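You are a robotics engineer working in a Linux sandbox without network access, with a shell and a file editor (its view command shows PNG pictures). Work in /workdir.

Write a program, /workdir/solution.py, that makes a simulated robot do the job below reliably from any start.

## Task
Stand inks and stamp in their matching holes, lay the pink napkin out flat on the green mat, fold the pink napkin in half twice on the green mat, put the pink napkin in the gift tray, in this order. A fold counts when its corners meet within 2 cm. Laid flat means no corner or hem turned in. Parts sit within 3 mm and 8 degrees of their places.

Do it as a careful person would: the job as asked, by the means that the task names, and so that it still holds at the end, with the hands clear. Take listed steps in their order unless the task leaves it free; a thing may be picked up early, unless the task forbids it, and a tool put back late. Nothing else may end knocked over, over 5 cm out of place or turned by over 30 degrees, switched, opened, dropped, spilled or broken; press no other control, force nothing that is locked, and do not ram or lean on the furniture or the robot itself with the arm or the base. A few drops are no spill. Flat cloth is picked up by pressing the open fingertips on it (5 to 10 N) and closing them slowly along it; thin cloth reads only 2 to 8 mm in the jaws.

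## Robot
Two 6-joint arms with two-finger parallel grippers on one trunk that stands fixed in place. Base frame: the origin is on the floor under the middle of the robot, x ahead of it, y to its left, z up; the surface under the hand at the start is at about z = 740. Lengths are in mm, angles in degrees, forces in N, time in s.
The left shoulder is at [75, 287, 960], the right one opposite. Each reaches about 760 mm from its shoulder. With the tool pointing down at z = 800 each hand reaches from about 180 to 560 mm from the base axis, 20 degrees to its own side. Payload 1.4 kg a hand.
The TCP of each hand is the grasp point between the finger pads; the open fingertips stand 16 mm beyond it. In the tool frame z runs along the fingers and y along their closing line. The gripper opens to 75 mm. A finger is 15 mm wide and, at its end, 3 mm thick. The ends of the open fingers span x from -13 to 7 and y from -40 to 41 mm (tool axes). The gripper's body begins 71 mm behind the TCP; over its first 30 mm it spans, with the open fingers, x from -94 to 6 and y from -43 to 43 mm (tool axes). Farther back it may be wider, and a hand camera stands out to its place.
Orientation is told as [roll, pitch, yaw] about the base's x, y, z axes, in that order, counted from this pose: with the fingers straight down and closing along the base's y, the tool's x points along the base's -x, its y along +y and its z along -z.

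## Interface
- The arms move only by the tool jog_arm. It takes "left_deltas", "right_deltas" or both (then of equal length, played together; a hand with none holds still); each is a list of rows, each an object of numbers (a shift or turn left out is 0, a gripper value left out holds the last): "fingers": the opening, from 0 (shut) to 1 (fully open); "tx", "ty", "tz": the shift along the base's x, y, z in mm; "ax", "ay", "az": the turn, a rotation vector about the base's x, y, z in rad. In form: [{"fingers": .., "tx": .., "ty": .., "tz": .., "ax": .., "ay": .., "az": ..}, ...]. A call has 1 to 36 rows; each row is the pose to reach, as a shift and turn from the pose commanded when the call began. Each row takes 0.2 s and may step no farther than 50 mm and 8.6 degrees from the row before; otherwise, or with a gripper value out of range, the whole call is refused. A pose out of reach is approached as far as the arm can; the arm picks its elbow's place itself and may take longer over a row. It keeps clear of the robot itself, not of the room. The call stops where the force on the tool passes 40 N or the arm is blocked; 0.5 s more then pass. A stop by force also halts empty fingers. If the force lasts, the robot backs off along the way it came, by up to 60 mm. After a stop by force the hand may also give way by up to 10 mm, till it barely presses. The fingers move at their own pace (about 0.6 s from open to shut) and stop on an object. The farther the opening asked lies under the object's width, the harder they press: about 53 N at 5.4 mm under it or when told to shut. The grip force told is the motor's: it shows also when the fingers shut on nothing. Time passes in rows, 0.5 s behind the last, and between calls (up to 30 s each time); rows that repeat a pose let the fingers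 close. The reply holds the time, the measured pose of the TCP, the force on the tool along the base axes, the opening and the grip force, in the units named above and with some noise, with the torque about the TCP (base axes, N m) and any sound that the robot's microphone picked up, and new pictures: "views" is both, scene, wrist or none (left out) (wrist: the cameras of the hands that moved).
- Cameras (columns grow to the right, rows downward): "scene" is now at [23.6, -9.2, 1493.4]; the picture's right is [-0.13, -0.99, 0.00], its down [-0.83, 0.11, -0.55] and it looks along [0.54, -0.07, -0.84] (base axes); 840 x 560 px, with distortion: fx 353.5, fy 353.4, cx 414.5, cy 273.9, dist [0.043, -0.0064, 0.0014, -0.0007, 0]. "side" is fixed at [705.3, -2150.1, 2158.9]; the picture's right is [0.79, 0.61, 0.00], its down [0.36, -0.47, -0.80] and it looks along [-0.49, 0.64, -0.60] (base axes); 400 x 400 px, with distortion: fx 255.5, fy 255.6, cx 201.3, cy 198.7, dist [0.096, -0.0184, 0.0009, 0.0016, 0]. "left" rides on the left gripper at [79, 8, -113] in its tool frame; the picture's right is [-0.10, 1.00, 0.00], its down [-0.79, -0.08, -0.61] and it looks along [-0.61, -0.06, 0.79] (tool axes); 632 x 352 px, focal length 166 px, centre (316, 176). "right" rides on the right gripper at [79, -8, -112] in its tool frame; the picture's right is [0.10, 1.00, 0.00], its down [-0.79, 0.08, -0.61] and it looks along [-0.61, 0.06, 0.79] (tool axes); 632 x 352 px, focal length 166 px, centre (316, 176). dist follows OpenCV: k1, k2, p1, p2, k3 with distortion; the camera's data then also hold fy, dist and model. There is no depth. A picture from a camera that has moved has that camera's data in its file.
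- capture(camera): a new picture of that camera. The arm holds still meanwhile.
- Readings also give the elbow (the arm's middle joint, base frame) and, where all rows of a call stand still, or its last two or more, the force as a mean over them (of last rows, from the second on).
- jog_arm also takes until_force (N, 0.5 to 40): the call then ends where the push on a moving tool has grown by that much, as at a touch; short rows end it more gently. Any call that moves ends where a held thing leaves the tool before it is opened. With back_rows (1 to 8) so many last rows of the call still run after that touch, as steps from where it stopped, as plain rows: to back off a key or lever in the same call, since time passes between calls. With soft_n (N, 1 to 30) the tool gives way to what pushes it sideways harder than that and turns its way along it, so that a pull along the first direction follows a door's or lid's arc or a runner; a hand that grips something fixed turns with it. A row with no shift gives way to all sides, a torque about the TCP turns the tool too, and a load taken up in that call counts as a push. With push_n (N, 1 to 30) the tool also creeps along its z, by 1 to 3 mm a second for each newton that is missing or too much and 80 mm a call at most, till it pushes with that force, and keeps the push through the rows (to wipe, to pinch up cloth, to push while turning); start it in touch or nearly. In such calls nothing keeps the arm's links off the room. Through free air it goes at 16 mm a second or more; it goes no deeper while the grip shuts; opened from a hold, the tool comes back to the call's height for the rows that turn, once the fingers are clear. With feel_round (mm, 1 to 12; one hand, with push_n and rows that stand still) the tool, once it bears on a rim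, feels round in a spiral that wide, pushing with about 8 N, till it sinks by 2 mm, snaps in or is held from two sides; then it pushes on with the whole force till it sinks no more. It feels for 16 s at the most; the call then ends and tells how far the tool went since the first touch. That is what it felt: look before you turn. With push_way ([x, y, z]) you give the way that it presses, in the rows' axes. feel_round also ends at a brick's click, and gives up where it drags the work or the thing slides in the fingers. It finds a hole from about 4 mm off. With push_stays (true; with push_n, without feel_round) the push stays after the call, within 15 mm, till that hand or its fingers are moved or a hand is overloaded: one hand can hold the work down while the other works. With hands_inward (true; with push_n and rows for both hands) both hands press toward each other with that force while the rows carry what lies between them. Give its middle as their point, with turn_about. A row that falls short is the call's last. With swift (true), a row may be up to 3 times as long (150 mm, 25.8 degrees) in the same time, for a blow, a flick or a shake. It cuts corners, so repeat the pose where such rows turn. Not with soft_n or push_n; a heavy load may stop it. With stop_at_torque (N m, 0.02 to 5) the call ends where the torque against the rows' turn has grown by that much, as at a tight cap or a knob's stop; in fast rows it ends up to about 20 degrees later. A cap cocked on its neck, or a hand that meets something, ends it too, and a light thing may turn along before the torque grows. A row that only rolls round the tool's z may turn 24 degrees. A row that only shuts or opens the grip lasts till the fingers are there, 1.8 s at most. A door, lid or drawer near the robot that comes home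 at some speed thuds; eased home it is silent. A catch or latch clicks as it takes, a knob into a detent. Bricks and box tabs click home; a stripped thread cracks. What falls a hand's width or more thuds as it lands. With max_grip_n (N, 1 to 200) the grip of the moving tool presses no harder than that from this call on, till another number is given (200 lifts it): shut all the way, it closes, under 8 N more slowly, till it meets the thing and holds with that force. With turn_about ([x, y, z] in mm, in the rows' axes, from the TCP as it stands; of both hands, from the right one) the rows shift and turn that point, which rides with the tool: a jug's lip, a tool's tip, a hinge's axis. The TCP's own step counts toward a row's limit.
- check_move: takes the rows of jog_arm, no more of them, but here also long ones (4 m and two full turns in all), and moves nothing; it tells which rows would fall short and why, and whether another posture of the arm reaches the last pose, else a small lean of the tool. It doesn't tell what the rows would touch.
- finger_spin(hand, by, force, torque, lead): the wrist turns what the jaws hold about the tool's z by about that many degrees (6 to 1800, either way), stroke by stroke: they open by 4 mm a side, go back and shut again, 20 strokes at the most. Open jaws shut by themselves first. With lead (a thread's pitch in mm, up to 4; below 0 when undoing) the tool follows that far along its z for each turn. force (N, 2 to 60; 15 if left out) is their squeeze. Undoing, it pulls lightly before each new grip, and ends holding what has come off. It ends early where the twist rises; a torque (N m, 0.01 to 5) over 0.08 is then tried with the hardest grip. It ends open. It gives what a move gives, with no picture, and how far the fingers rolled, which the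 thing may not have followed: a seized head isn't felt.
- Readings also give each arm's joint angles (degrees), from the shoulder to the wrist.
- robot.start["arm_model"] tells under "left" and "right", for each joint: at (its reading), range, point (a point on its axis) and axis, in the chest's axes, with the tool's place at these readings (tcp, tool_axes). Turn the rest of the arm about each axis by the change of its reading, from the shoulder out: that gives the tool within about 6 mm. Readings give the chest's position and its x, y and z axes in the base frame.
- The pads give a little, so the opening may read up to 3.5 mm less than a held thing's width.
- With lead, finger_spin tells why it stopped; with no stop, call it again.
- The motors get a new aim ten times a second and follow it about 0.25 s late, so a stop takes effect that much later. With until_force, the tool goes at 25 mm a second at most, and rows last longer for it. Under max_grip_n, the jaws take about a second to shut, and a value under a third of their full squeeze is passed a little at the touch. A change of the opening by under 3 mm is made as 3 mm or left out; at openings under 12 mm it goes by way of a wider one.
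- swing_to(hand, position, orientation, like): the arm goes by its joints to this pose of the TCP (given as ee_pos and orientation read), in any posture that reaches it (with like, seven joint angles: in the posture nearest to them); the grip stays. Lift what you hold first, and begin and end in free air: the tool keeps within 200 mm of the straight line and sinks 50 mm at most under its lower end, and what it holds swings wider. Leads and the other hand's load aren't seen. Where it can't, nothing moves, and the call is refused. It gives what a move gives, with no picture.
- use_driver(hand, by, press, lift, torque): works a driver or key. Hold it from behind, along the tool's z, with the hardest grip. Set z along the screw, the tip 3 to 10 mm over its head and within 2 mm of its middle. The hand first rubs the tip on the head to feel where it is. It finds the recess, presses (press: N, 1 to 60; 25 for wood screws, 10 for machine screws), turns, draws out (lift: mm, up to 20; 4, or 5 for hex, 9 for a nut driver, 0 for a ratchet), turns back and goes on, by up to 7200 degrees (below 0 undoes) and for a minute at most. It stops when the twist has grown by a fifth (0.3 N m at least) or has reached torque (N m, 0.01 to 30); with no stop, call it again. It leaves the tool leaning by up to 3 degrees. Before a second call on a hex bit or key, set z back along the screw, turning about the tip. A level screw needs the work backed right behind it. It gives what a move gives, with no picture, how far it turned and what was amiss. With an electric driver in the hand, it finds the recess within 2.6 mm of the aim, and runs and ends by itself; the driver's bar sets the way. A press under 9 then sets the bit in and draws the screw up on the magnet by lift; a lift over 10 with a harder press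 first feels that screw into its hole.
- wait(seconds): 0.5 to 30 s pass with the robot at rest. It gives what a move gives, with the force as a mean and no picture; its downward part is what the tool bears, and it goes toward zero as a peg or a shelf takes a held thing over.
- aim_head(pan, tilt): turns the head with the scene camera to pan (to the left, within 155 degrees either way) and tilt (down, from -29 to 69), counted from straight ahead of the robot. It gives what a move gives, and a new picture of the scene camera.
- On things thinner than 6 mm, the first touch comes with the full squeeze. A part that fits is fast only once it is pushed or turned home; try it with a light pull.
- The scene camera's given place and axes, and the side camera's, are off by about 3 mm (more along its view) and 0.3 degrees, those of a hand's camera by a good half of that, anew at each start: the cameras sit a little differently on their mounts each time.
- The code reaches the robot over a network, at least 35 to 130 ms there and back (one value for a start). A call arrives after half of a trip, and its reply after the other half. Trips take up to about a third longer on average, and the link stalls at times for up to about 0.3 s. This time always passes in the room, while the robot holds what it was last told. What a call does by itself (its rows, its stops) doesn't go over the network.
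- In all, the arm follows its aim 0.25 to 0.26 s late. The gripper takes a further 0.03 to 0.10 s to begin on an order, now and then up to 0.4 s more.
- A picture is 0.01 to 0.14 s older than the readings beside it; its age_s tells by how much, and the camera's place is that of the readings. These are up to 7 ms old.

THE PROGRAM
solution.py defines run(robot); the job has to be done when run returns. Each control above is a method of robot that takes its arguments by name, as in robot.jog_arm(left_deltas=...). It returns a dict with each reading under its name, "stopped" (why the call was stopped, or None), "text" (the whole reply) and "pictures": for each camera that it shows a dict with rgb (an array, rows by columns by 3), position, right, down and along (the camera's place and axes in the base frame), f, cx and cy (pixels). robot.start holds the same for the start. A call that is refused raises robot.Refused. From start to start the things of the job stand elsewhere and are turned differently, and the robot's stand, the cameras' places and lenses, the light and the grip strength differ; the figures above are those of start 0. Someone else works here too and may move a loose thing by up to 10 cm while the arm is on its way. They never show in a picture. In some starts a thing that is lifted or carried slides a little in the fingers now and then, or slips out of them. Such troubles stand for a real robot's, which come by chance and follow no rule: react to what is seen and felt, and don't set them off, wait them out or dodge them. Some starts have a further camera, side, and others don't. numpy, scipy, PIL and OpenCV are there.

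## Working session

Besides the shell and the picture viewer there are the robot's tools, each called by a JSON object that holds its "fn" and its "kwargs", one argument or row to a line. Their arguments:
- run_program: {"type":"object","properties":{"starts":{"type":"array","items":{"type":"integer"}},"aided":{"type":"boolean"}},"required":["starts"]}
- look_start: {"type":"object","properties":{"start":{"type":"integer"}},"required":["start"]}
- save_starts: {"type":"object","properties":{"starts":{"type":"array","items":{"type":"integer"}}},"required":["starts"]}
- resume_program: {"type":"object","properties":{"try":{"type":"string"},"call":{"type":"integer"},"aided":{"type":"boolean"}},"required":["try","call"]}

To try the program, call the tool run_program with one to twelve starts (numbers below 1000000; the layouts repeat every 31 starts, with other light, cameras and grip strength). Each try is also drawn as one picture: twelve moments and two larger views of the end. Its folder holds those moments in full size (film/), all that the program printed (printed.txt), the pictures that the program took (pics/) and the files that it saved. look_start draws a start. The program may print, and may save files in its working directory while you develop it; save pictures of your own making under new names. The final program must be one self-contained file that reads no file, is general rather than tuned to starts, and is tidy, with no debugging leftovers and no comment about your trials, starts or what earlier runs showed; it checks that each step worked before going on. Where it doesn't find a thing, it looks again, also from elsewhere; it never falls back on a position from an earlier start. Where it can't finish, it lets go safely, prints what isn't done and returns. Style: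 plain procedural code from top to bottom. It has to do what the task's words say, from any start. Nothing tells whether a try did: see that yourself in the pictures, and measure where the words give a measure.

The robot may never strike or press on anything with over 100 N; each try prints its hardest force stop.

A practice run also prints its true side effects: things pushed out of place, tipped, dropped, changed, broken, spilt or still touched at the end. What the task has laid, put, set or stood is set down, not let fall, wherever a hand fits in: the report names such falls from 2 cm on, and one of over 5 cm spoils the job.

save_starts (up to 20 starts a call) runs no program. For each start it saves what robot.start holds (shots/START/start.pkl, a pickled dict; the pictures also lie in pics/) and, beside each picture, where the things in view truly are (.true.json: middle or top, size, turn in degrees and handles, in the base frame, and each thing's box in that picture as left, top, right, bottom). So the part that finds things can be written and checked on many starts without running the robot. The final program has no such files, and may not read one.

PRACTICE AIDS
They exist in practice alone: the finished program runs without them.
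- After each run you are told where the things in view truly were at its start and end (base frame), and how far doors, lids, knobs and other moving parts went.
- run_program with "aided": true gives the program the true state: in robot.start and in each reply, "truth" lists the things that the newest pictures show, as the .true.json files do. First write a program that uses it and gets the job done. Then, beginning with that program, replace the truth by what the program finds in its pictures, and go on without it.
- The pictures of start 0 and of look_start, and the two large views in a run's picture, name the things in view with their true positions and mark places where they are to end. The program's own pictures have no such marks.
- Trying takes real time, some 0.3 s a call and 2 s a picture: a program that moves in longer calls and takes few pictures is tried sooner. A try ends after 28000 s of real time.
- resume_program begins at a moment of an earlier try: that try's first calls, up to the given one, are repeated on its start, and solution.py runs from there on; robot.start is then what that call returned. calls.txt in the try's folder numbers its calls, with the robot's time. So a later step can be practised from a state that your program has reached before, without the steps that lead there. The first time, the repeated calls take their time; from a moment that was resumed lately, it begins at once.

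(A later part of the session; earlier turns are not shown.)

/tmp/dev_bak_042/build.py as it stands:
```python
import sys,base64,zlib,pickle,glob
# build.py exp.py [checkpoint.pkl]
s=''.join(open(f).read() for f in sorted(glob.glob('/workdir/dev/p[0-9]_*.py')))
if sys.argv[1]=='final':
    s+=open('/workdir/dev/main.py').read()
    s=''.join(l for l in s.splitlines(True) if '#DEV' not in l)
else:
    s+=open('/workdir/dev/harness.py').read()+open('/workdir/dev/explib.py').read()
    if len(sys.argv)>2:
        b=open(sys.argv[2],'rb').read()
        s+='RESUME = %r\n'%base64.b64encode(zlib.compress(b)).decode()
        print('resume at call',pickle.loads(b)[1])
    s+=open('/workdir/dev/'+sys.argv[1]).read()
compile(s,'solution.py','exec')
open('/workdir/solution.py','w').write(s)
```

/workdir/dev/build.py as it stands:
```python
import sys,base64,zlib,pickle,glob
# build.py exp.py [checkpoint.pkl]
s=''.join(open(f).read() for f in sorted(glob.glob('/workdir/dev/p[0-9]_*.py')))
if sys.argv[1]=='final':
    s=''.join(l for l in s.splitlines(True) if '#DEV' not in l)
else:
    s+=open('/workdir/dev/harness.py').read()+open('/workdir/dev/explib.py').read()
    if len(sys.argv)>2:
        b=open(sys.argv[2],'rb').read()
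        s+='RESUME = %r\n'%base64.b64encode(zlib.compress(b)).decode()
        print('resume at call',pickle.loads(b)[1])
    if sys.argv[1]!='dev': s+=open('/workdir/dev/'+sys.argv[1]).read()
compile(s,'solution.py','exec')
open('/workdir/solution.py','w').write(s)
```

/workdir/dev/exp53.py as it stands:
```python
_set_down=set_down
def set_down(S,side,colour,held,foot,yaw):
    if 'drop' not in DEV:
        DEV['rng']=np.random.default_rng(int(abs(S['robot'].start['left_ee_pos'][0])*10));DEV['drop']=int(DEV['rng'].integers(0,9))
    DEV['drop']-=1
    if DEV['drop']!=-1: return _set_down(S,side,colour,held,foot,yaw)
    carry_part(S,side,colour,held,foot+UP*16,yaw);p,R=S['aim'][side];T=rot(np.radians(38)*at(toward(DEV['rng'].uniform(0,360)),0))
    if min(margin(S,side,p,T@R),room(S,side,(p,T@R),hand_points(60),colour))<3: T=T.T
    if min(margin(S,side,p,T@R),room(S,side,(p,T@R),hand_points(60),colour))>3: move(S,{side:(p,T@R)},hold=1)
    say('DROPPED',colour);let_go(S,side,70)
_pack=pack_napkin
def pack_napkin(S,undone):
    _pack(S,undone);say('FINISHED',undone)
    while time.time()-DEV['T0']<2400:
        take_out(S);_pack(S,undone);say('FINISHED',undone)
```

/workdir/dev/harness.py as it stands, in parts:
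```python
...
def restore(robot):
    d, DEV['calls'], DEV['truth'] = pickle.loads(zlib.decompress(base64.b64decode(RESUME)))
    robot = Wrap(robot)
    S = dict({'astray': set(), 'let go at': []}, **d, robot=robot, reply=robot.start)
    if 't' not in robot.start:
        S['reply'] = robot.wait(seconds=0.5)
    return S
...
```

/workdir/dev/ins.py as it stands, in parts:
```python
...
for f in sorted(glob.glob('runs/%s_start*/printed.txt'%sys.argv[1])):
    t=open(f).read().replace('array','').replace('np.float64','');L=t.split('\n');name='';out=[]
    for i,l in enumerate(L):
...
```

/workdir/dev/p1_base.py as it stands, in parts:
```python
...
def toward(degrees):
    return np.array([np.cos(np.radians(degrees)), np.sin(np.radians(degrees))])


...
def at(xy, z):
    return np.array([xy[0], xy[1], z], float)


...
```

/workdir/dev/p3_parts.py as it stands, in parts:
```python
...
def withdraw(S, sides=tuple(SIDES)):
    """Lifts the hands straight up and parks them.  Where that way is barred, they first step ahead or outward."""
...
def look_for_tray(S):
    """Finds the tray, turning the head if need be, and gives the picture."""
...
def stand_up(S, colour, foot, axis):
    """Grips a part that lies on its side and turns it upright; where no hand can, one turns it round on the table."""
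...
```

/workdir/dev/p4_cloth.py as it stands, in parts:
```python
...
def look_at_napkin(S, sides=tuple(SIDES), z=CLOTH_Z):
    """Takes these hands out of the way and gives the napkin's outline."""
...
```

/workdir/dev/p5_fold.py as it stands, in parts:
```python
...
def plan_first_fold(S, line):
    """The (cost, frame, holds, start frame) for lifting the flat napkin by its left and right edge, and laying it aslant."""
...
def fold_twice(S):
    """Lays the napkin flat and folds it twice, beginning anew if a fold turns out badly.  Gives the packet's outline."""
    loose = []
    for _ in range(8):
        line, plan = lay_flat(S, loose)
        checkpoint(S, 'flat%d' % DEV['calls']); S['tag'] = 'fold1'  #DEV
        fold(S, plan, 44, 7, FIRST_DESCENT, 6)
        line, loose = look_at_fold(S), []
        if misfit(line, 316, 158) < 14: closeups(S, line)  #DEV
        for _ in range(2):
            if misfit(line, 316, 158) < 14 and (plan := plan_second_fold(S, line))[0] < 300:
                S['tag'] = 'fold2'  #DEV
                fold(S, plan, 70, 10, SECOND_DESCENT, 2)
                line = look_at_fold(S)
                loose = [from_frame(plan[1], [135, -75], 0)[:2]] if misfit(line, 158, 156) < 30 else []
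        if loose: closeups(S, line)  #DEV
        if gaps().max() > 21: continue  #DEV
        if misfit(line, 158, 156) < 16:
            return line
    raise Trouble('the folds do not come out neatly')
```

```bash
cd /workdir; cat > dev/exp55.py <<'E'
def run(robot):
    S=restore(robot);look_for_tray(S);S['heap']=[]
    for h in (142,30):
        ax=at(toward(h),0);f=at((331,-184),754)-28*ax
        globals()['lying_part']=lambda *a:(f+[1,1,0],ax)
        globals()['width']=lambda S,side:24
        stand_up(S,'blue',f,ax);withdraw(S)
    globals()['width']=lambda S,side:S['reply'][side+'_width']
    globals()['gaps']=lambda:np.zeros(6)
    globals()['lay_flat']=lambda S,loose:(lambda l:(l,plan_first_fold(S,l)))(look_at_napkin(S))
    fold_twice(S)
E
cd dev; python3 build.py exp55.py ../runs/070_start3/ck_parts.pkl; cd ..; d=runs/070_start3; V=1 timeout 200 python3 dev/mock.py $d/ck_parts.pkl $d/p402* $d/p402* $d/p402* $d/p428* $d/p428* $d/p468* 2>&1 | sed 's/array//g; s/np.float64//g; s/  */ /g' | grep -v "open 0\." | cut -c1-200 > /tmp/o.txt; head -48 /tmp/o.txt; grep -v "^ *left\|^ *right" /tmp/o.txt | tail -22
```

```text
resume at call 327
[328 0s r0] stand up blue [ 353.1 -201.2 754. ] 142 3.7164924610331895 right 1 -40 [ 331. -184. 741.]
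 right 31 [ 319. -191. 804.] [ 55. 21. 51. -71. -39. 84.] 48.0
 right 1 [ 319. -191. 804.] [ 55. 21. 51. -71. -39. 84.] 48.0
 right 3 [ 322. -185. 773.] [ 54. 28. 50. -78. -38. 83.] 48.0
 right 2 [ 322. -186. 784.] [ 55. 26. 51. -77. -39. 84.] 48.0
 right 2 [ 324. -181. 776.] [ 54. 28. 50. -78. -38. 83.] 48.0
 right 2 [ 322. -186. 784.] [ 55. 26. 51. -77. -39. 84.] 48.0
 right 4 [ 325. -180. 744.] [ 54. 36. 49. -85. -37. 83.] 48.0
 right 2 [ 323. -185. 755.] [ 55. 33. 51. -84. -39. 84.] 48.0
 right 2 [ 324. -181. 746.] [ 54. 35. 50. -85. -38. 83.] 48.0
 right 5 [ 324. -181. 746.] [ 54. 35. 50. -85. -38. 83.] 1.5
[338 17s r0] gripped lying 24 [ 0.7 1.8 -4.6]
 right 28 [ 325. -173. 837.] [ 2. 5. 52. -71. 52. 71.] 1.5
 right 5 [ 320. -175. 779.] [ 2. 17. 55. -85. 51. 73.] 1.5
 right 2 [ 333. -173. 794.] [ 2. 15. 54. -84. 52. 72.] 1.5
 right 2 [ 323. -175. 782.] [ 2. 16. 55. -85. 51. 73.] 1.5
 right 5 [ 320. -173. 766.] [ 2. 21. 56. -89. 52. 72.] 1.5
 right 4 [ 320. -173. 766.] [ 2. 21. 56. -89. 52. 72.] 50.0
 right 4 [ 327. -173. 823.] [ 2. 8. 52. -75. 52. 72.] 50.0
 right 20 [ 277. -407. 1126.] [-28. -23. -1. -14. 2. -1.] 50.0
[346 36s r0] stand up blue [ 306.8 -198. 754. ] 30 41.159964749913186 right 1.0 5.0 [ 342. -209.7 754. ]
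 right 15 [ 319. -176. 803.] [ 24. 17. 33. -57. 3. 4.] 48.0
 right 1 [ 319. -176. 803.] [ 24. 17. 33. -57. 3. 4.] 48.0
 right 3 [ 320. -180. 773.] [ 24. 22. 35. -63. 2. 2.] 48.0
 right 2 [ 332. -172. 789.] [ 24. 20. 34. -62. 3. 3.] 48.0
 right 2 [ 323. -179. 776.] [ 24. 21. 35. -63. 2. 2.] 48.0
 right 2 [ 332. -172. 789.] [ 24. 20. 34. -62. 3. 3.] 48.0
 right 4 [ 319. -181. 743.] [ 24. 27. 37. -70. 2. 2.] 48.0
 right 2 [ 333. -172. 759.] [ 24. 24. 35. -69. 3. 3.] 48.0
 right 2 [ 322. -179. 747.] [ 24. 26. 37. -70. 2. 2.] 48.0
 right 5 [ 322. -179. 747.] [ 24. 26. 37. -70. 2. 2.] 1.5
[356 49s r0] gripped lying 24 [-5.1 -3.9 -5.8]
 right 24 [ 320. -183. 807.] [ 29. 12. 39. -54. 6. 82.] 1.5
 right 5 [ 320. -191. 750.] [ 28. 22. 43. -67. 5. 81.] 1.5
 right 2 [ 332. -178. 764.] [ 29. 20. 41. -66. 6. 82.] 1.5
 right 2 [ 323. -189. 753.] [ 28. 21. 42. -67. 5. 81.] 1.5
 right 5 [ 320. -185. 734.] [ 29. 25. 43. -71. 6. 82.] 1.5
 right 4 [ 320. -185. 734.] [ 29. 25. 43. -71. 6. 82.] 50.0
 right 4 [ 327. -181. 793.] [ 29. 15. 39. -58. 6. 82.] 50.0
 right 25 [ 277. -407. 1126.] [-28. -23. -1. -14. 2. -1.] 50.0
[365 68s r2] checkpoint flat365
[365 68s r2] fold 10 [450. -20.6 -2.2] [411.1 54.1 -45. ] {'left': [136.0, -80.0, 1.0], 'right': [-136.0, 90.0, 1.0]}
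[365 68s r2] before [[160, 179, 235, 262], [-186, -302, -413, -244]] [ 2 4 -1 -1] [75, 50.0]
 left 18 [423. 195. 803.] [-21. 35. 6. -41. -2. -60.] 44.0
 right 22 [ 411. -235. 805.] [ 16. 28. 16. -46. 2. 70.] 44.0
 left 5 [445. 111. 767.] [-29. 51. -13. -38. -3. -51.] 44.0
 right 5 [ 434. -151. 770.] [ 26. 42. 1. -46. 3. 59.] 44.0
 left 2 [455. 114. 770.] [-29. 49. -11. -41. -2. -52.] 44.0
[365 68s r2] checkpoint flat365
[365 68s r2] fold 10 [450. -20.6 -2.2] [411.1 54.1 -45. ] {'left': [136.0, -80.0, 1.0], 'right': [-136.0, 90.0, 1.0]}
[365 68s r2] before [[160, 179, 235, 262], [-186, -302, -413, -244]] [ 2 4 -1 -1] [75, 50.0]
[373 84s r2] centred left 132.5 132.5
[374 85s r2] centred right 132.5 132.5
[391 110s r2] pinch 44 7 [('l', [455, 115, -82, 1]), ('r', [445, -157, 88, 1])] [[[-8, -23], [-5, 26]], [[-2, -7], [-1, 8]], [[-1, -2], [0, 2]], [[-3, -1], [-2, 1]]] [1.5, 1.5]
[391 110s r2] pinched [[160, 179, 235, 262], [-186, -302, -413, -244]] [ 2 4 -1 -1] [1.5, 1.5]
[394 117s r2] hanging [[325, 416, 533, 438], [-53, -125, -168, -27]] [ 2 4 -1 -1] [1.5, 1.5]
[396 120s r2] laid [[325, 416, 533, 438], [-53, -125, -168, -27]] [ 2 4 -1 -1] [1.5, 1.5]
[403 131s r2] JUDGE fold1 [0. 0. 0. 0. 0. 0.] rect [159 318] area 221 sides [161 316 152 314] [[325, 416, 533, 438], [-53, -125, -168, -27]] [ 2 4 -1 -1]
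[403 131s r2] checkpoint fold1_403
[410 154s r4] checkpoint flat410
[410 154s r4] fold 10 [400.3 -16.2 -1. ] [411.1 54.1 -45. ] {'left': [138.0, -80.0, 1.0], 'right': [-138.0, 90.0, 1.0]}
[410 154s r4] before [[206, 222, 276, 306], [-193, -309, -421, -253]] [ 2 4 -1 -1] [26.0, 75.0]
[418 170s r4] centred left 132.5 132.5
[419 171s r4] centred right 132.5 132.5
[433 190s r4] pinch 44 7 [('l', [403, 122, -81, 1]), ('r', [398, -154, 89, 1])] [[[-9, -21], [-5, 24]], [[-3, -6], [-2, 7]], [[-3, 0], [-1, 2]]] [1.5, 1.5]
[433 190s r4] pinched [[206, 222, 276, 306], [-193, -309, -421, -253]] [ 2 4 -1 -1] [1.5, 1.5]
[436 197s r4] hanging [[325, 416, 533, 438], [-53, -125, -168, -27]] [ 2 4 -1 -1] [1.5, 1.5]
[438 201s r4] laid [[325, 416, 533, 438], [-53, -125, -168, -27]] [ 2 4 -1 -1] [1.5, 1.5]
[445 211s r4] JUDGE fold1 [0. 0. 0. 0. 0. 0.] rect [159 164] area 153 sides [160 160 150 151] [[325, 416, 533, 438], [-53, -125, -168, -27]] [ 2 4 -1 -1]
[445 211s r4] checkpoint fold1_445
```

```bash
cd /workdir/dev; sed -i "s/        if misfit(line, 158, 156) < 16:/        if loose and misfit(line, 158, 156) < 16:/" p5_fold.py; python3 build.py exp53.py
```

```text
(no output)
```

{"fn": "run_program", "kwargs": {
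  "starts": [0,1,3,5,6,7,10,11,13,15,16,17],
  "aided": true
}}

```text
start 0: the program ran to its end; ended at 1682 s after 920 calls; force stops 0; side effects: none; picture: runs/082_start0/film.png
truly, at the start (base frame, mm): gift tray middle [485.0, 254.0, 754.0], turned 125.0 degrees; blue ink bottle middle [426.0, -380.0, 769.0], turned -170.0 degrees; red ink bottle middle [383.0, -316.0, 769.0], turned 7.0 degrees; yellow ink bottle middle [519.0, -343.0, 769.0], turned 130.0 degrees; green ink bottle middle [367.0, -524.0, 769.0], turned 126.0 degrees; snowflake stamp middle [317.0, -191.0, 767.0], turned -138.0 degrees; pink napkin middle [664.0, -273.0, 758.0], its own corners [[612.0, -191.0, 744.0], [620.0, -289.0, 741.0], [736.0, -416.0, 741.0], [676.0, -217.0, 756.0]], 24% lying open; green mat top [525.0, -50.0, 742.0], turned -90.0 degrees; gift tray top [459.0, 236.0, 745.0], turned 125.0 degrees; green album page middle [446.0, -565.0, 755.0], turned -87.0 degrees; purple album page middle [532.0, -565.0, 755.0], turned -88.0 degrees; ribbed drying rest middle [535.0, -565.0, 746.0], turned -90.0 degrees
truly, at the end (base frame, mm): gift tray middle [482.0, 318.0, 753.0], turned 106.0 degrees; blue ink bottle middle [606.0, 270.0, 773.0], turned -94.0 degrees; red ink bottle middle [595.0, 309.0, 773.0], turned 37.0 degrees; yellow ink bottle middle [584.0, 346.0, 773.0], turned -6.0 degrees; green ink bottle middle [573.0, 383.0, 773.0], turned -170.0 degrees; snowflake stamp middle [562.0, 422.0, 771.0], turned -135.0 degrees; pink napkin middle [527.0, -27.0, 745.0], its own corners [[679.0, -180.0, 745.0], [415.0, -135.0, 743.0], [373.0, 121.0, 752.0], [672.0, 125.0, 751.0]], 93% lying open; green mat top [525.0, -50.0,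 742.0], turned -90.0 degrees; gift tray top [452.0, 309.0, 744.0], turned 106.0 degrees; green album page middle [446.0, -565.0, 755.0], turned -87.0 degrees
^^^^^^^^
  File "solution.py", line 2260, in call
    if time.time() - DEV['T0'] > DEV.get('limit', 3300): DEV['limit'] = 1e9; raise TimeoutError('dev limit')
                                                                             ^^^^^^^^^^^^^^^^^^^^^^^^^^^^^^^
TimeoutError: dev limit

Done.

start 1: the program ran to its end; ended at 1666 s after 945 calls; force stops 0; side effects: none; picture: runs/082_start1/film.png
truly, at the start (base frame, mm): gift tray middle [519.0, 330.0, 754.0], turned -34.0 degrees; blue ink bottle middle [284.0, -362.0, 769.0], turned 91.0 degrees; red ink bottle middle [367.0, -340.0, 769.0], turned -122.0 degrees; yellow ink bottle middle [296.0, -278.0, 769.0], turned 63.0 degrees; green ink bottle middle [357.0, -425.0, 769.0], turned 3.0 degrees; snowflake stamp middle [275.0, -224.0, 767.0], turned -166.0 degrees; pink napkin middle [514.0, -218.0, 758.0], its own corners [[489.0, -134.0, 744.0], [484.0, -225.0, 741.0], [539.0, -379.0, 741.0], [571.0, -147.0, 743.0]], 28% lying open; green mat top [425.0, 0.0, 742.0], turned -90.0 degrees; gift tray top [537.0, 356.0, 745.0], turned -34.0 degrees; green album page middle [346.0, -515.0, 755.0], turned -87.0 degrees; purple album page middle [432.0, -515.0, 755.0], turned -88.0 degrees; ribbed drying rest middle [435.0, -515.0, 746.0], turned -90.0 degrees; red album page middle [518.0, -515.0, 755.0], turned -91.0 degrees
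truly, at the end (base frame, mm): gift tray middle [502.0, 357.0, 753.0], turned -78.0 degrees; blue ink bottle middle [382.0, 412.0, 773.0], turned 137.0 degrees; red ink bottle middle [390.0, 374.0, 773.0], turned -93.0 degrees; yellow ink bottle middle [399.0, 336.0, 773.0], turned 88.0 degrees; green ink bottle middle [407.0, 298.0, 773.0], turned 62.0 degrees; snowflake stamp middle [416.0, 258.0, 771.0], turned -123.0 degrees; pink napkin middle [350.0, -163.0, 748.0], its own corners [[367.0, -315.0, 741.0], [316.0, -310.0, 741.0], [372.0, -64.0, 744.0], [391.0, -15.0, 749.0]], 35% lying open; green mat top [425.0, 0.0, 742.0], turned -90.0 degrees; gift tray top [533.0, 364.0, 744.0], turned -78.0 degrees; green album page middle [346.0, -515.0, 755.0], turned -87.0 degrees; purple album page middle [432.0, -515.0, 755.0], turned -88.0 degrees; ribbed drying rest middle [435.0, -515.0, 746.0], turned -90.0 degrees
3300): DEV['limit'] = 1e9; raise TimeoutError('dev limit')
                                                                             ^^^^^^^^^^^^^^^^^^^^^^^^^^^^^^^
TimeoutError: dev limit

Not done: laying the napkin flat; folding it twice; putting it in the tray; leaving the tray in its place

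start 3: the program ran to its end; ended at 1663 s after 915 calls; force stops 1, the hardest at 40 N; side effects: kit napkin is still touched; picture: runs/082_start3/film.png
truly, at the start (base frame, mm): gift tray middle [474.0, 189.0, 755.0], turned -77.0 degrees; blue ink bottle middle [432.0, -309.0, 769.0], turned -1.0 degrees; red ink bottle middle [343.0, -348.0, 769.0], turned -65.0 degrees; yellow ink bottle middle [521.0, -435.0, 769.0], turned 25.0 degrees; green ink bottle middle [272.0, -208.0, 769.0], turned -44.0 degrees; snowflake stamp middle [342.0, -461.0, 767.0], turned -3.0 degrees; pink napkin middle [615.0, -313.0, 757.0], its own corners [[602.0, -212.0, 744.0], [616.0, -328.0, 746.0], [668.0, -441.0, 741.0], [701.0, -274.0, 741.0]], 25% lying open; green mat top [475.0, -50.0, 742.0], turned -90.0 degrees; gift tray top [504.0, 196.0, 746.0], turned -77.0 degrees; green album page middle [396.0, -565.0, 755.0], turned -87.0 degrees; purple album page middle [482.0, -565.0, 755.0], turned -88.0 degrees
truly, at the end (base frame, mm): gift tray middle [459.0, 336.0, 753.0], turned -89.0 degrees; blue ink bottle middle [353.0, 415.0, 773.0], turned 152.0 degrees; red ink bottle middle [353.0, 376.0, 773.0], turned -38.0 degrees; yellow ink bottle middle [353.0, 338.0, 773.0], turned -51.0 degrees; green ink bottle middle [354.0, 297.0, 773.0], turned -55.0 degrees; snowflake stamp middle [355.0, 257.0, 771.0], turned 82.0 degrees; pink napkin middle [260.0, -385.0, 974.0], its own corners [[209.0, -435.0, 847.0], [214.0, -448.0, 875.0], [271.0, -416.0, 1102.0], [268.0, -410.0, 1097.0]], 12% lying open; green mat top [475.0, -50.0, 742.0], turned -90.0 degrees; gift tray top [490.0, 337.0, 744.0], turned -89.0 degrees; green album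 page middle [396.0, -565.0, 755.0], turned -87.0 degrees
3300): DEV['limit'] = 1e9; raise TimeoutError('dev limit')
                                                                             ^^^^^^^^^^^^^^^^^^^^^^^^^^^^^^^
TimeoutError: dev limit

Not done: laying the napkin flat; folding it twice; putting it in the tray; leaving the tray in its place

start 5: the program ran to its end; ended at 1709 s after 936 calls; force stops 1, the hardest at 40 N; side effects: kit napkin is still touched; picture: runs/082_start5/film.png
truly, at the start (base frame, mm): gift tray middle [440.0, 441.0, 754.0], turned -171.0 degrees; blue ink bottle middle [275.0, -201.0, 769.0], turned -77.0 degrees; red ink bottle middle [406.0, -221.0, 769.0], turned -121.0 degrees; yellow ink bottle middle [370.0, -312.0, 769.0], turned 100.0 degrees; green ink bottle middle [299.0, -318.0, 769.0], turned 144.0 degrees; snowflake stamp middle [328.0, -230.0, 767.0], turned -169.0 degrees; pink napkin middle [574.0, -107.0, 759.0], its own corners [[539.0, -14.0, 743.0], [517.0, -111.0, 741.0], [622.0, -247.0, 741.0], [688.0, -46.0, 741.0]], 35% lying open; green mat top [425.0, 100.0, 742.0], turned -90.0 degrees; gift tray top [445.0, 410.0, 745.0], turned -171.0 degrees; green album page middle [346.0, -415.0, 755.0], turned -87.0 degrees; purple album page middle [432.0, -415.0, 755.0], turned -88.0 degrees; ribbed drying rest middle [435.0, -415.0, 746.0], turned -90.0 degrees; red album page middle [518.0, -415.0, 755.0], turned -91.0 degrees
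truly, at the end (base frame, mm): gift tray middle [434.0, 461.0, 753.0], turned -179.0 degrees; blue ink bottle middle [513.0, 568.0, 773.0], turned 41.0 degrees; red ink bottle middle [474.0, 567.0, 773.0], turned -19.0 degrees; yellow ink bottle middle [435.0, 567.0, 773.0], turned -151.0 degrees; green ink bottle middle [396.0, 567.0, 773.0], turned -113.0 degrees; snowflake stamp middle [355.0, 566.0, 771.0], turned -83.0 degrees; pink napkin middle [280.0, -396.0, 923.0], its own corners [[304.0, -398.0, 1128.0], [331.0, -417.0, 877.0], [303.0, -347.0, 741.0], [234.0, -440.0, 848.0]], 10% lying open; green mat top [425.0, 100.0, 742.0], turned -90.0 degrees; gift tray top [434.0, 430.0, 744.0], turned -179.0 degrees; green album page middle [346.0, -415.0, 755.0], turned -87.0 degrees; purple album page middle [432.0, -415.0, 755.0], turned -88.0 degrees; ribbed drying rest middle [435.0, -415.0, 746.0], turned -90.0 degrees; white album page middle [346.0, -553.0, 755.0], turned -89.0 degrees
eoutError: dev limit

stopped: stopped in row 17 (right hand): the force on the tool passed its limit at 40 N (the readings are from after the stop); the commanded pose is now the measured one
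Not done: laying the napkin flat; folding it twice; putting it in the tray; leaving the tray in its place

start 6: the program ran to its end; ended at 1473 s after 800 calls; force stops 1, the hardest at 42 N; side effects: kit napkin is still touched; picture: runs/082_start6/film.png
truly, at the start (base frame, mm): gift tray middle [400.0, 293.0, 754.0], turned -19.0 degrees; blue ink bottle middle [427.0, -416.0, 769.0], turned -157.0 degrees; red ink bottle middle [366.0, -354.0, 769.0], turned -132.0 degrees; yellow ink bottle middle [293.0, -333.0, 769.0], turned -176.0 degrees; green ink bottle middle [431.0, -324.0, 769.0], turned -6.0 degrees; snowflake stamp middle [370.0, -416.0, 767.0], turned 3.0 degrees; pink napkin middle [510.0, -298.0, 756.0], its own corners [[497.0, -195.0, 743.0], [468.0, -276.0, 741.0], [535.0, -436.0, 741.0], [623.0, -248.0, 743.0]], 33% lying open; green mat top [475.0, -50.0, 742.0], turned -90.0 degrees; gift tray top [410.0, 322.0, 745.0], turned -19.0 degrees; green album page middle [396.0, -565.0, 755.0], turned -87.0 degrees; purple album page middle [482.0, -565.0, 755.0], turned -88.0 degrees; ribbed drying rest middle [485.0, -565.0, 746.0], turned -90.0 degrees; red album page middle [568.0, -565.0, 755.0], turned -91.0 degrees
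truly, at the end (base frame, mm): gift tray middle [387.0, 347.0, 753.0], turned -83.0 degrees; blue ink bottle middle [271.0, 413.0, 773.0], turned -122.0 degrees; red ink bottle middle [277.0, 374.0, 773.0], turned -104.0 degrees; yellow ink bottle middle [281.0, 335.0, 773.0], turned -150.0 degrees; green ink bottle middle [286.0, 297.0, 773.0], turned 2.0 degrees; snowflake stamp middle [188.0, 29.0, 60.0], turned 140.0 degrees; pink napkin middle [258.0, -39.0, 1140.0], its own corners [[235.0, -217.0, 1183.0], [238.0, -47.0, 998.0], [226.0, 152.0, 1124.0], [279.0, -34.0, 1072.0]], 16% lying open; green mat top [475.0, -50.0, 742.0], turned -90.0 degrees; gift tray top [417.0, 350.0, 744.0], turned -83.0 degrees
 in row 9 (right hand): the arm was blocked; the commanded pose is now the measured one
stopped: stopped in row 11 (right hand): the arm was blocked; the commanded pose is now the measured one
Not done: laying the napkin flat; folding it twice; putting it in the tray; leaving the tray in its place

start 7: the program ran to its end; ended at 1817 s after 1003 calls; force stops 0; side effects: kit napkin is still touched; picture: runs/082_start7/film.png
truly, at the start (base frame, mm): gift tray middle [400.0, 173.0, 755.0], turned -148.0 degrees; blue ink bottle middle [247.0, -486.0, 769.0], turned 172.0 degrees; red ink bottle middle [430.0, -325.0, 769.0], turned -28.0 degrees; yellow ink bottle middle [239.0, -354.0, 769.0], turned -112.0 degrees; green ink bottle middle [340.0, -326.0, 769.0], turned -33.0 degrees; snowflake stamp middle [443.0, -449.0, 767.0], turned -119.0 degrees; pink napkin middle [564.0, -265.0, 757.0], its own corners [[543.0, -188.0, 743.0], [534.0, -283.0, 741.0], [627.0, -395.0, 741.0], [656.0, -207.0, 742.0]], 28%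 lying open; green mat top [425.0, -50.0, 742.0], turned -90.0 degrees; gift tray top [417.0, 147.0, 746.0], turned -148.0 degrees; green album page middle [346.0, -565.0, 755.0], turned -87.0 degrees; purple album page middle [432.0, -565.0, 755.0], turned -88.0 degrees; ribbed drying rest middle [435.0, -565.0, 746.0], turned -90.0 degrees; red album page middle [518.0, -565.0, 755.0], turned -91.0 degrees
truly, at the end (base frame, mm): gift tray middle [385.0, 308.0, 753.0], turned -103.0 degrees; blue ink bottle middle [300.0, 410.0, 773.0], turned 3.0 degrees; red ink bottle middle [292.0, 372.0, 773.0], turned 146.0 degrees; yellow ink bottle middle [283.0, 334.0, 773.0], turned 80.0 degrees; green ink bottle middle [274.0, 296.0, 773.0], turned 149.0 degrees; snowflake stamp middle [264.0, 256.0, 771.0], turned 79.0 degrees; pink napkin middle [273.0, -429.0, 950.0], its own corners [[279.0, -493.0, 879.0], [270.0, -404.0, 1109.0], [250.0, -434.0, 877.0], [291.0, -469.0, 774.0]], 13% lying open; green mat top [425.0, -50.0, 742.0], turned -90.0 degrees; gift tray top [415.0, 301.0, 744.0], turned -103.0 degrees; green album page middle [346.0, -565.0, 755.0], turned -87.0 degrees; purple album page middle [432.0, -565.0, 755.0], turned -88.0 degrees
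                       ^^^^^^^^^^^^^^^^^^^^^^^^^^^^^^^
TimeoutError: dev limit

stopped: stopped in row 12 (left hand): the held thing left the tool; the commanded pose is now the measured one
Not done: laying the napkin flat; folding it twice; putting it in the tray; leaving the tray in its place

start 10: the program ran to its end; ended at 1691 s after 958 calls; force stops 0; side effects: none; picture: runs/082_start10/film.png
truly, at the start (base frame, mm): gift tray middle [503.0, 238.0, 754.0], turned 70.0 degrees; blue ink bottle middle [419.0, -313.0, 769.0], turned -172.0 degrees; red ink bottle middle [466.0, -386.0, 769.0], turned -72.0 degrees; yellow ink bottle middle [271.0, -216.0, 769.0], turned -107.0 degrees; green ink bottle middle [337.0, -344.0, 769.0], turned -88.0 degrees; snowflake stamp middle [257.0, -357.0, 767.0], turned -125.0 degrees; pink napkin middle [623.0, -256.0, 760.0], its own corners [[582.0, -176.0, 743.0], [571.0, -261.0, 741.0], [676.0, -394.0, 741.0], [639.0, -193.0, 749.0]], 28% lying open; green mat top [475.0, -50.0, 742.0], turned -90.0 degrees; gift tray top [474.0, 248.0, 745.0], turned 70.0 degrees; green album page middle [396.0, -565.0, 755.0], turned -87.0 degrees; white album page middle [396.0, -703.0, 755.0], turned -89.0 degrees; purple album page middle [482.0, -565.0, 755.0], turned -88.0 degrees; ribbed drying rest middle [485.0, -565.0, 746.0], turned -90.0 degrees; album front cover middle [486.0, -703.0, 756.0], turned -92.0 degrees; ribbed drying rest middle [485.0, -703.0, 746.0], turned -90.0 degrees; red album page middle [568.0, -565.0, 755.0], turned -91.0 degrees
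truly, at the end (base frame, mm): gift tray middle [493.0, 351.0, 753.0], turned 87.0 degrees; blue ink bottle middle [595.0, 265.0, 773.0], turned -15.0 degrees; red ink bottle middle [597.0, 305.0, 773.0], turned 100.0 degrees; yellow ink bottle middle [599.0, 343.0, 773.0], turned 25.0 degrees; green ink bottle middle [601.0, 383.0, 773.0], turned 77.0 degrees; snowflake stamp middle [603.0, 424.0, 771.0], turned 1.0 degrees; pink napkin middle [466.0, -29.0, 744.0], its own corners [[319.0, -179.0, 757.0], [326.0, 130.0, 743.0], [632.0, 117.0, 752.0], [614.0, -180.0, 743.0]], 96% lying open; green mat top [475.0, -50.0, 742.0], turned -90.0 degrees; gift tray top [462.0, 352.0, 744.0], turned 87.0 degrees; green album page middle [396.0, -565.0, 755.0], turned -87.0 degrees
3300): DEV['limit'] = 1e9; raise TimeoutError('dev limit')
                                                                             ^^^^^^^^^^^^^^^^^^^^^^^^^^^^^^^
TimeoutError: dev limit

Not done: laying the napkin flat; folding it twice; putting it in the tray; leaving the tray in its place

start 11: the program ran to its end; ended at 1587 s after 888 calls; force stops 1, the hardest at 40 N; side effects: kit napkin is still touched; picture: runs/082_start11/film.png
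truly, at the start (base frame, mm): gift tray middle [479.0, 272.0, 755.0], turned -105.0 degrees; blue ink bottle middle [481.0, -333.0, 769.0], turned -167.0 degrees; red ink bottle middle [375.0, -333.0, 769.0], turned 103.0 degrees; yellow ink bottle middle [283.0, -252.0, 769.0], turned 163.0 degrees; green ink bottle middle [399.0, -273.0, 769.0], turned -94.0 degrees; snowflake stamp middle [241.0, -376.0, 767.0], turned -6.0 degrees; pink napkin middle [539.0, -152.0, 758.0], its own corners [[510.0, -65.0, 744.0], [503.0, -162.0, 741.0], [554.0, -315.0, 741.0], [601.0, -90.0, 743.0]], 28% lying open; green mat top [425.0, 50.0, 742.0], turned -90.0 degrees; gift tray top [509.0, 263.0, 746.0], turned -105.0 degrees; green album page middle [346.0, -465.0, 755.0], turned -87.0 degrees; purple album page middle [432.0, -465.0, 755.0], turned -88.0 degrees; ribbed drying rest middle [435.0, -465.0, 746.0], turned -90.0 degrees; red album page middle [518.0, -465.0, 755.0], turned -91.0 degrees
truly, at the end (base frame, mm): gift tray middle [462.0, 422.0, 753.0], turned -108.0 degrees; blue ink bottle middle [386.0, 531.0, 773.0], turned -57.0 degrees; red ink bottle middle [374.0, 493.0, 773.0], turned 132.0 degrees; yellow ink bottle middle [362.0, 456.0, 773.0], turned 180.0 degrees; pink napkin middle [290.0, 297.0, 936.0], its own corners [[289.0, 336.0, 748.0], [256.0, 342.0, 880.0], [275.0, 282.0, 1105.0], [278.0, 262.0, 872.0]], 10% lying open; green mat top [425.0, 50.0, 742.0], turned -90.0 degrees; gift tray top [491.0, 413.0, 744.0], turned -108.0 degrees; green album page middle [346.0, -465.0, 755.0], turned -87.0 degrees; purple album page middle [432.0, -465.0, 755.0], turned -88.0 degrees; ribbed drying rest middle [435.0, -465.0, 746.0], turned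 -90.0 degrees; white album page middle [346.0, -603.0, 755.0], turned -89.0 degrees
eoutError: dev limit

stopped: stopped in row 11 (right hand): the force on the tool passed its limit at 40 N (the readings are from after the stop); the commanded pose is now the measured one
Not done: laying the napkin flat; folding it twice; putting it in the tray; leaving the tray in its place

start 13: the program ran to its end; ended at 1620 s after 914 calls; force stops 2, the hardest at 40 N; side effects: kit napkin is still touched; picture: runs/082_start13/film.png
truly, at the start (base frame, mm): gift tray middle [424.0, 329.0, 754.0], turned -2.0 degrees; blue ink bottle middle [321.0, -279.0, 769.0], turned -85.0 degrees; red ink bottle middle [342.0, -345.0, 769.0], turned 163.0 degrees; yellow ink bottle middle [306.0, -449.0, 769.0], turned 153.0 degrees; green ink bottle middle [467.0, -261.0, 769.0], turned 113.0 degrees; snowflake stamp middle [414.0, -290.0, 767.0], turned -121.0 degrees; pink napkin middle [604.0, -270.0, 754.0], its own corners [[577.0, -184.0, 744.0], [597.0, -289.0, 741.0], [681.0, -388.0, 741.0], [679.0, -206.0, 741.0]], 28% lying open; green mat top [475.0, 0.0, 742.0], turned -90.0 degrees; gift tray top [425.0, 360.0, 745.0], turned -2.0 degrees; green album page middle [396.0, -515.0, 755.0], turned -87.0 degrees; white album page middle [396.0, -653.0, 755.0], turned -89.0 degrees; purple album page middle [482.0, -515.0, 755.0], turned -88.0 degrees; ribbed drying rest middle [485.0, -515.0, 746.0], turned -90.0 degrees; album front cover middle [486.0, -653.0, 756.0], turned -92.0 degrees; ribbed drying rest middle [485.0, -653.0, 746.0], turned -90.0 degrees; red album page middle [568.0, -515.0, 755.0], turned -91.0 degrees
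truly, at the end (base frame, mm): gift tray middle [414.0, 377.0, 753.0], turned -2.0 degrees; blue ink bottle middle [330.0, 273.0, 773.0], turned -4.0 degrees; red ink bottle middle [369.0, 272.0, 773.0], turned -100.0 degrees; yellow ink bottle middle [409.0, 271.0, 773.0], turned -89.0 degrees; green ink bottle middle [448.0, 270.0, 773.0], turned -165.0 degrees; snowflake stamp middle [489.0, 269.0, 771.0], turned -34.0 degrees; pink napkin middle [280.0, 260.0, 942.0], its own corners [[313.0, 328.0, 877.0], [314.0, 257.0, 1131.0], [313.0, 320.0, 869.0], [215.0, 256.0, 751.0]], 14% lying open; green mat top [475.0, 0.0, 742.0], turned -90.0 degrees; green album page middle [396.0, -515.0, 755.0], turned -87.0 degrees
                                                                 ^^^^^^^^^^^^^^^^^^^^^^^^^^^^^^^
TimeoutError: dev limit

stopped: stopped in row 17 (right hand): the force on the tool passed its limit at 40 N (the readings are from after the stop); the commanded pose is now the measured one
Done.

start 15: the program ran to its end; ended at 1583 s after 885 calls; force stops 5, the hardest at 46 N; side effects: kit napkin is still touched; picture: runs/082_start15/film.png
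truly, at the start (base frame, mm): gift tray middle [503.0, 356.0, 754.0], turned -156.0 degrees; blue ink bottle middle [354.0, -217.0, 769.0], turned -145.0 degrees; red ink bottle middle [301.0, -292.0, 769.0], turned -146.0 degrees; yellow ink bottle middle [459.0, -272.0, 769.0], turned -28.0 degrees; green ink bottle middle [435.0, -340.0, 769.0], turned -134.0 degrees; snowflake stamp middle [279.0, -210.0, 767.0], turned 145.0 degrees; pink napkin middle [578.0, -177.0, 756.0], its own corners [[554.0, -90.0, 743.0], [575.0, -196.0, 741.0], [626.0, -320.0, 741.0], [656.0, -111.0, 743.0]], 27% lying open; green mat top [475.0, 50.0, 742.0], turned -90.0 degrees; gift tray top [516.0, 328.0, 745.0], turned -156.0 degrees; green album page middle [396.0, -465.0, 755.0], turned -87.0 degrees; purple album page middle [482.0, -465.0, 755.0], turned -88.0 degrees; ribbed drying rest middle [485.0, -465.0, 746.0], turned -90.0 degrees; red album page middle [568.0, -465.0, 755.0], turned -91.0 degrees
truly, at the end (base frame, mm): gift tray middle [493.0, 413.0, 753.0], turned -106.0 degrees; blue ink bottle middle [414.0, 520.0, 773.0], turned 8.0 degrees; red ink bottle middle [403.0, 483.0, 773.0], turned 18.0 degrees; yellow ink bottle middle [392.0, 445.0, 773.0], turned 178.0 degrees; green ink bottle middle [381.0, 408.0, 773.0], turned 35.0 degrees; snowflake stamp middle [370.0, 369.0, 771.0], turned -66.0 degrees; pink napkin middle [335.0, -12.0, 1126.0], its own corners [[358.0, -28.0, 1018.0], [334.0, -31.0, 1041.0], [313.0, -104.0, 1071.0], [332.0, -99.0, 1069.0]], 7% lying open; green mat top [475.0, 50.0, 742.0], turned -90.0 degrees; gift tray top [523.0, 405.0, 744.0], turned -106.0 degrees
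ce on the tool passed its limit at 45 N (the readings are from after the stop); the commanded pose is now the measured one
stopped: stopped in row 7 (right hand): the force on the tool passed its limit at 45 N (the readings are from after the stop); the commanded pose is now the measured one
Done.

start 16: the program ran to its end; ended at 1579 s after 873 calls; force stops 1, the hardest at 40 N; side effects: none; picture: runs/082_start16/film.png
truly, at the start (base frame, mm): gift tray middle [562.0, 263.0, 755.0], turned -112.0 degrees; blue ink bottle middle [468.0, -217.0, 769.0], turned -6.0 degrees; red ink bottle middle [319.0, -198.0, 769.0], turned 97.0 degrees; yellow ink bottle middle [367.0, -384.0, 769.0], turned 146.0 degrees; green ink bottle middle [473.0, -301.0, 769.0], turned 11.0 degrees; snowflake stamp middle [387.0, -248.0, 767.0], turned 132.0 degrees; pink napkin middle [651.0, -212.0, 758.0], its own corners [[600.0, -136.0, 744.0], [611.0, -222.0, 741.0], [736.0, -324.0, 741.0], [669.0, -125.0, 743.0]], 28% lying open; green mat top [525.0, 50.0, 742.0], turned -90.0 degrees; gift tray top [590.0, 251.0, 746.0], turned -112.0 degrees; green album page middle [446.0, -465.0, 755.0], turned -87.0 degrees
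truly, at the end (base frame, mm): gift tray middle [550.0, 388.0, 753.0], turned -92.0 degrees; blue ink bottle middle [448.0, 472.0, 773.0], turned 99.0 degrees; red ink bottle middle [446.0, 433.0, 773.0], turned -115.0 degrees; yellow ink bottle middle [445.0, 394.0, 773.0], turned -174.0 degrees; green ink bottle middle [443.0, 355.0, 773.0], turned 45.0 degrees; snowflake stamp middle [441.0, 315.0, 771.0], turned -140.0 degrees; pink napkin middle [500.0, 20.0, 744.0], its own corners [[346.0, 177.0, 743.0], [349.0, -126.0, 758.0], [649.0, -131.0, 760.0], [632.0, 155.0, 743.0]], 96% lying open; green mat top [525.0, 50.0, 742.0], turned -90.0 degrees; gift tray top [581.0, 387.0, 744.0], turned -92.0 degrees; green album page middle [446.0, -465.0, 755.0], turned -87.0 degrees
3300): DEV['limit'] = 1e9; raise TimeoutError('dev limit')
                                                                             ^^^^^^^^^^^^^^^^^^^^^^^^^^^^^^^
TimeoutError: dev limit

Not done: laying the napkin flat; folding it twice; putting it in the tray; leaving the tray in its place

start 17: the program ran to its end; ended at 1530 s after 821 calls; force stops 0; side effects: none; picture: runs/082_start17/film.png
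truly, at the start (base frame, mm): gift tray middle [360.0, 354.0, 754.0], turned 74.0 degrees; blue ink bottle middle [416.0, -317.0, 769.0], turned 24.0 degrees; red ink bottle middle [287.0, -275.0, 769.0], turned -175.0 degrees; yellow ink bottle middle [198.0, -262.0, 769.0], turned -62.0 degrees; green ink bottle middle [308.0, -216.0, 769.0], turned -18.0 degrees; snowflake stamp middle [274.0, -349.0, 767.0], turned -69.0 degrees; pink napkin middle [477.0, -186.0, 760.0], its own corners [[443.0, -105.0, 743.0], [466.0, -221.0, 741.0], [538.0, -314.0, 741.0], [525.0, -116.0, 759.0]], 21% lying open; green mat top [375.0, 50.0, 742.0], turned -90.0 degrees; gift tray top [330.0, 362.0, 745.0], turned 74.0 degrees; green album page middle [296.0, -465.0, 755.0], turned -87.0 degrees; purple album page middle [382.0, -465.0, 755.0], turned -88.0 degrees; ribbed drying rest middle [385.0, -465.0, 746.0], turned -90.0 degrees; red album page middle [468.0, -465.0, 755.0], turned -91.0 degrees
truly, at the end (base frame, mm): gift tray middle [352.0, 416.0, 753.0], turned 75.0 degrees; blue ink bottle middle [434.0, 311.0, 773.0], turned 43.0 degrees; red ink bottle middle [444.0, 349.0, 773.0], turned -160.0 degrees; yellow ink bottle middle [454.0, 386.0, 773.0], turned 50.0 degrees; green ink bottle middle [464.0, 425.0, 773.0], turned 126.0 degrees; snowflake stamp middle [475.0, 464.0, 771.0], turned 50.0 degrees; pink napkin middle [380.0, 11.0, 744.0], its own corners [[230.0, 166.0, 750.0], [214.0, -127.0, 743.0], [521.0, -155.0, 743.0], [521.0, 142.0, 743.0]], 94% lying open; green mat top [375.0, 50.0, 742.0], turned -90.0 degrees; gift tray top [322.0, 424.0, 744.0], turned 75.0 degrees; green album page middle [296.0, -465.0, 755.0], turned -87.0 degrees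; purple album page middle [382.0, -465.0, 755.0], turned -88.0 degrees; ribbed drying rest middle [385.0, -465.0, 746.0], turned -90.0 degrees; white album page middle [296.0, -603.0, 755.0], turned -89.0 degrees; red album page middle [468.0, -465.0, 755.0], turned -91.0 degrees; album front cover middle [386.0, -603.0, 756.0], turned -92.0 degrees
3300): DEV['limit'] = 1e9; raise TimeoutError('dev limit')
                                                                             ^^^^^^^^^^^^^^^^^^^^^^^^^^^^^^^
TimeoutError: dev limit

Not done: laying the napkin flat; folding it twice; putting it in the tray; leaving the tray in its place
```

```bash
cd /workdir; cat dev/sumr.py; ls runs | tail -20; wc -l dev/p*.py
```

```text
import sys,glob,re
run=sys.argv[1]
for d in sorted(glob.glob('/workdir/runs/%s_start*'%run),key=lambda s:int(s.split('start')[1])):
    out=[]
    for l in open(d+'/printed.txt'):
        m=re.match(r'\[(\d+) (\d+)s r(\d+)\] (.*)',l)
        if not m:
            if l.startswith('stopped'): out.append('STOP')
            elif l.startswith(('Trouble','Done')): out.append(l.strip()[:30])
            continue
        c,t,r,x=m.groups()
        if x.startswith('checkpoint parts'): out.append('parts@r%s'%r)
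        elif x.startswith(('SETBACK','PARTS')): out.append(x[:22])
        elif x.startswith('RESULT'):
            tag=x.split()[1];a,ro=re.search(r'area (\S+) rough (\S+)',x).groups()
            out.append(tag[0]+(str(round(float(ro))) if ro!='inf' else '.%d'%(100*float(a))))
        elif x.startswith('JUDGE'):
            g=sorted(map(int,re.search(r'\[([ \d]+)\]',x).group(1).split()));tag=x.split()[1]
            out.append('<%s %d %s r%s>'%(tag,g[1] if tag=='fold1' else g[-1],'x'.join(re.search(r'rect \[([ \d]+)\]',x).group(1).split()),r))
    print(d.split('start')[1]+':',' '.join(out))
074_start2
075_start2
076_start2
077_start2
078_start2
079_start5
080_start5
081_start5
082_start0
082_start1
082_start10
082_start11
082_start13
082_start15
082_start16
082_start17
082_start3
082_start5
082_start6
082_start7
   592 dev/p1_base.py
   183 dev/p2_see.py
   481 dev/p3_parts.py
   584 dev/p4_cloth.py
   161 dev/p5_fold.py
   195 dev/p6_tray.py
    49 dev/p7_main.py
    18 dev/pk.py
    22 dev/plan.py
  2285 total
```

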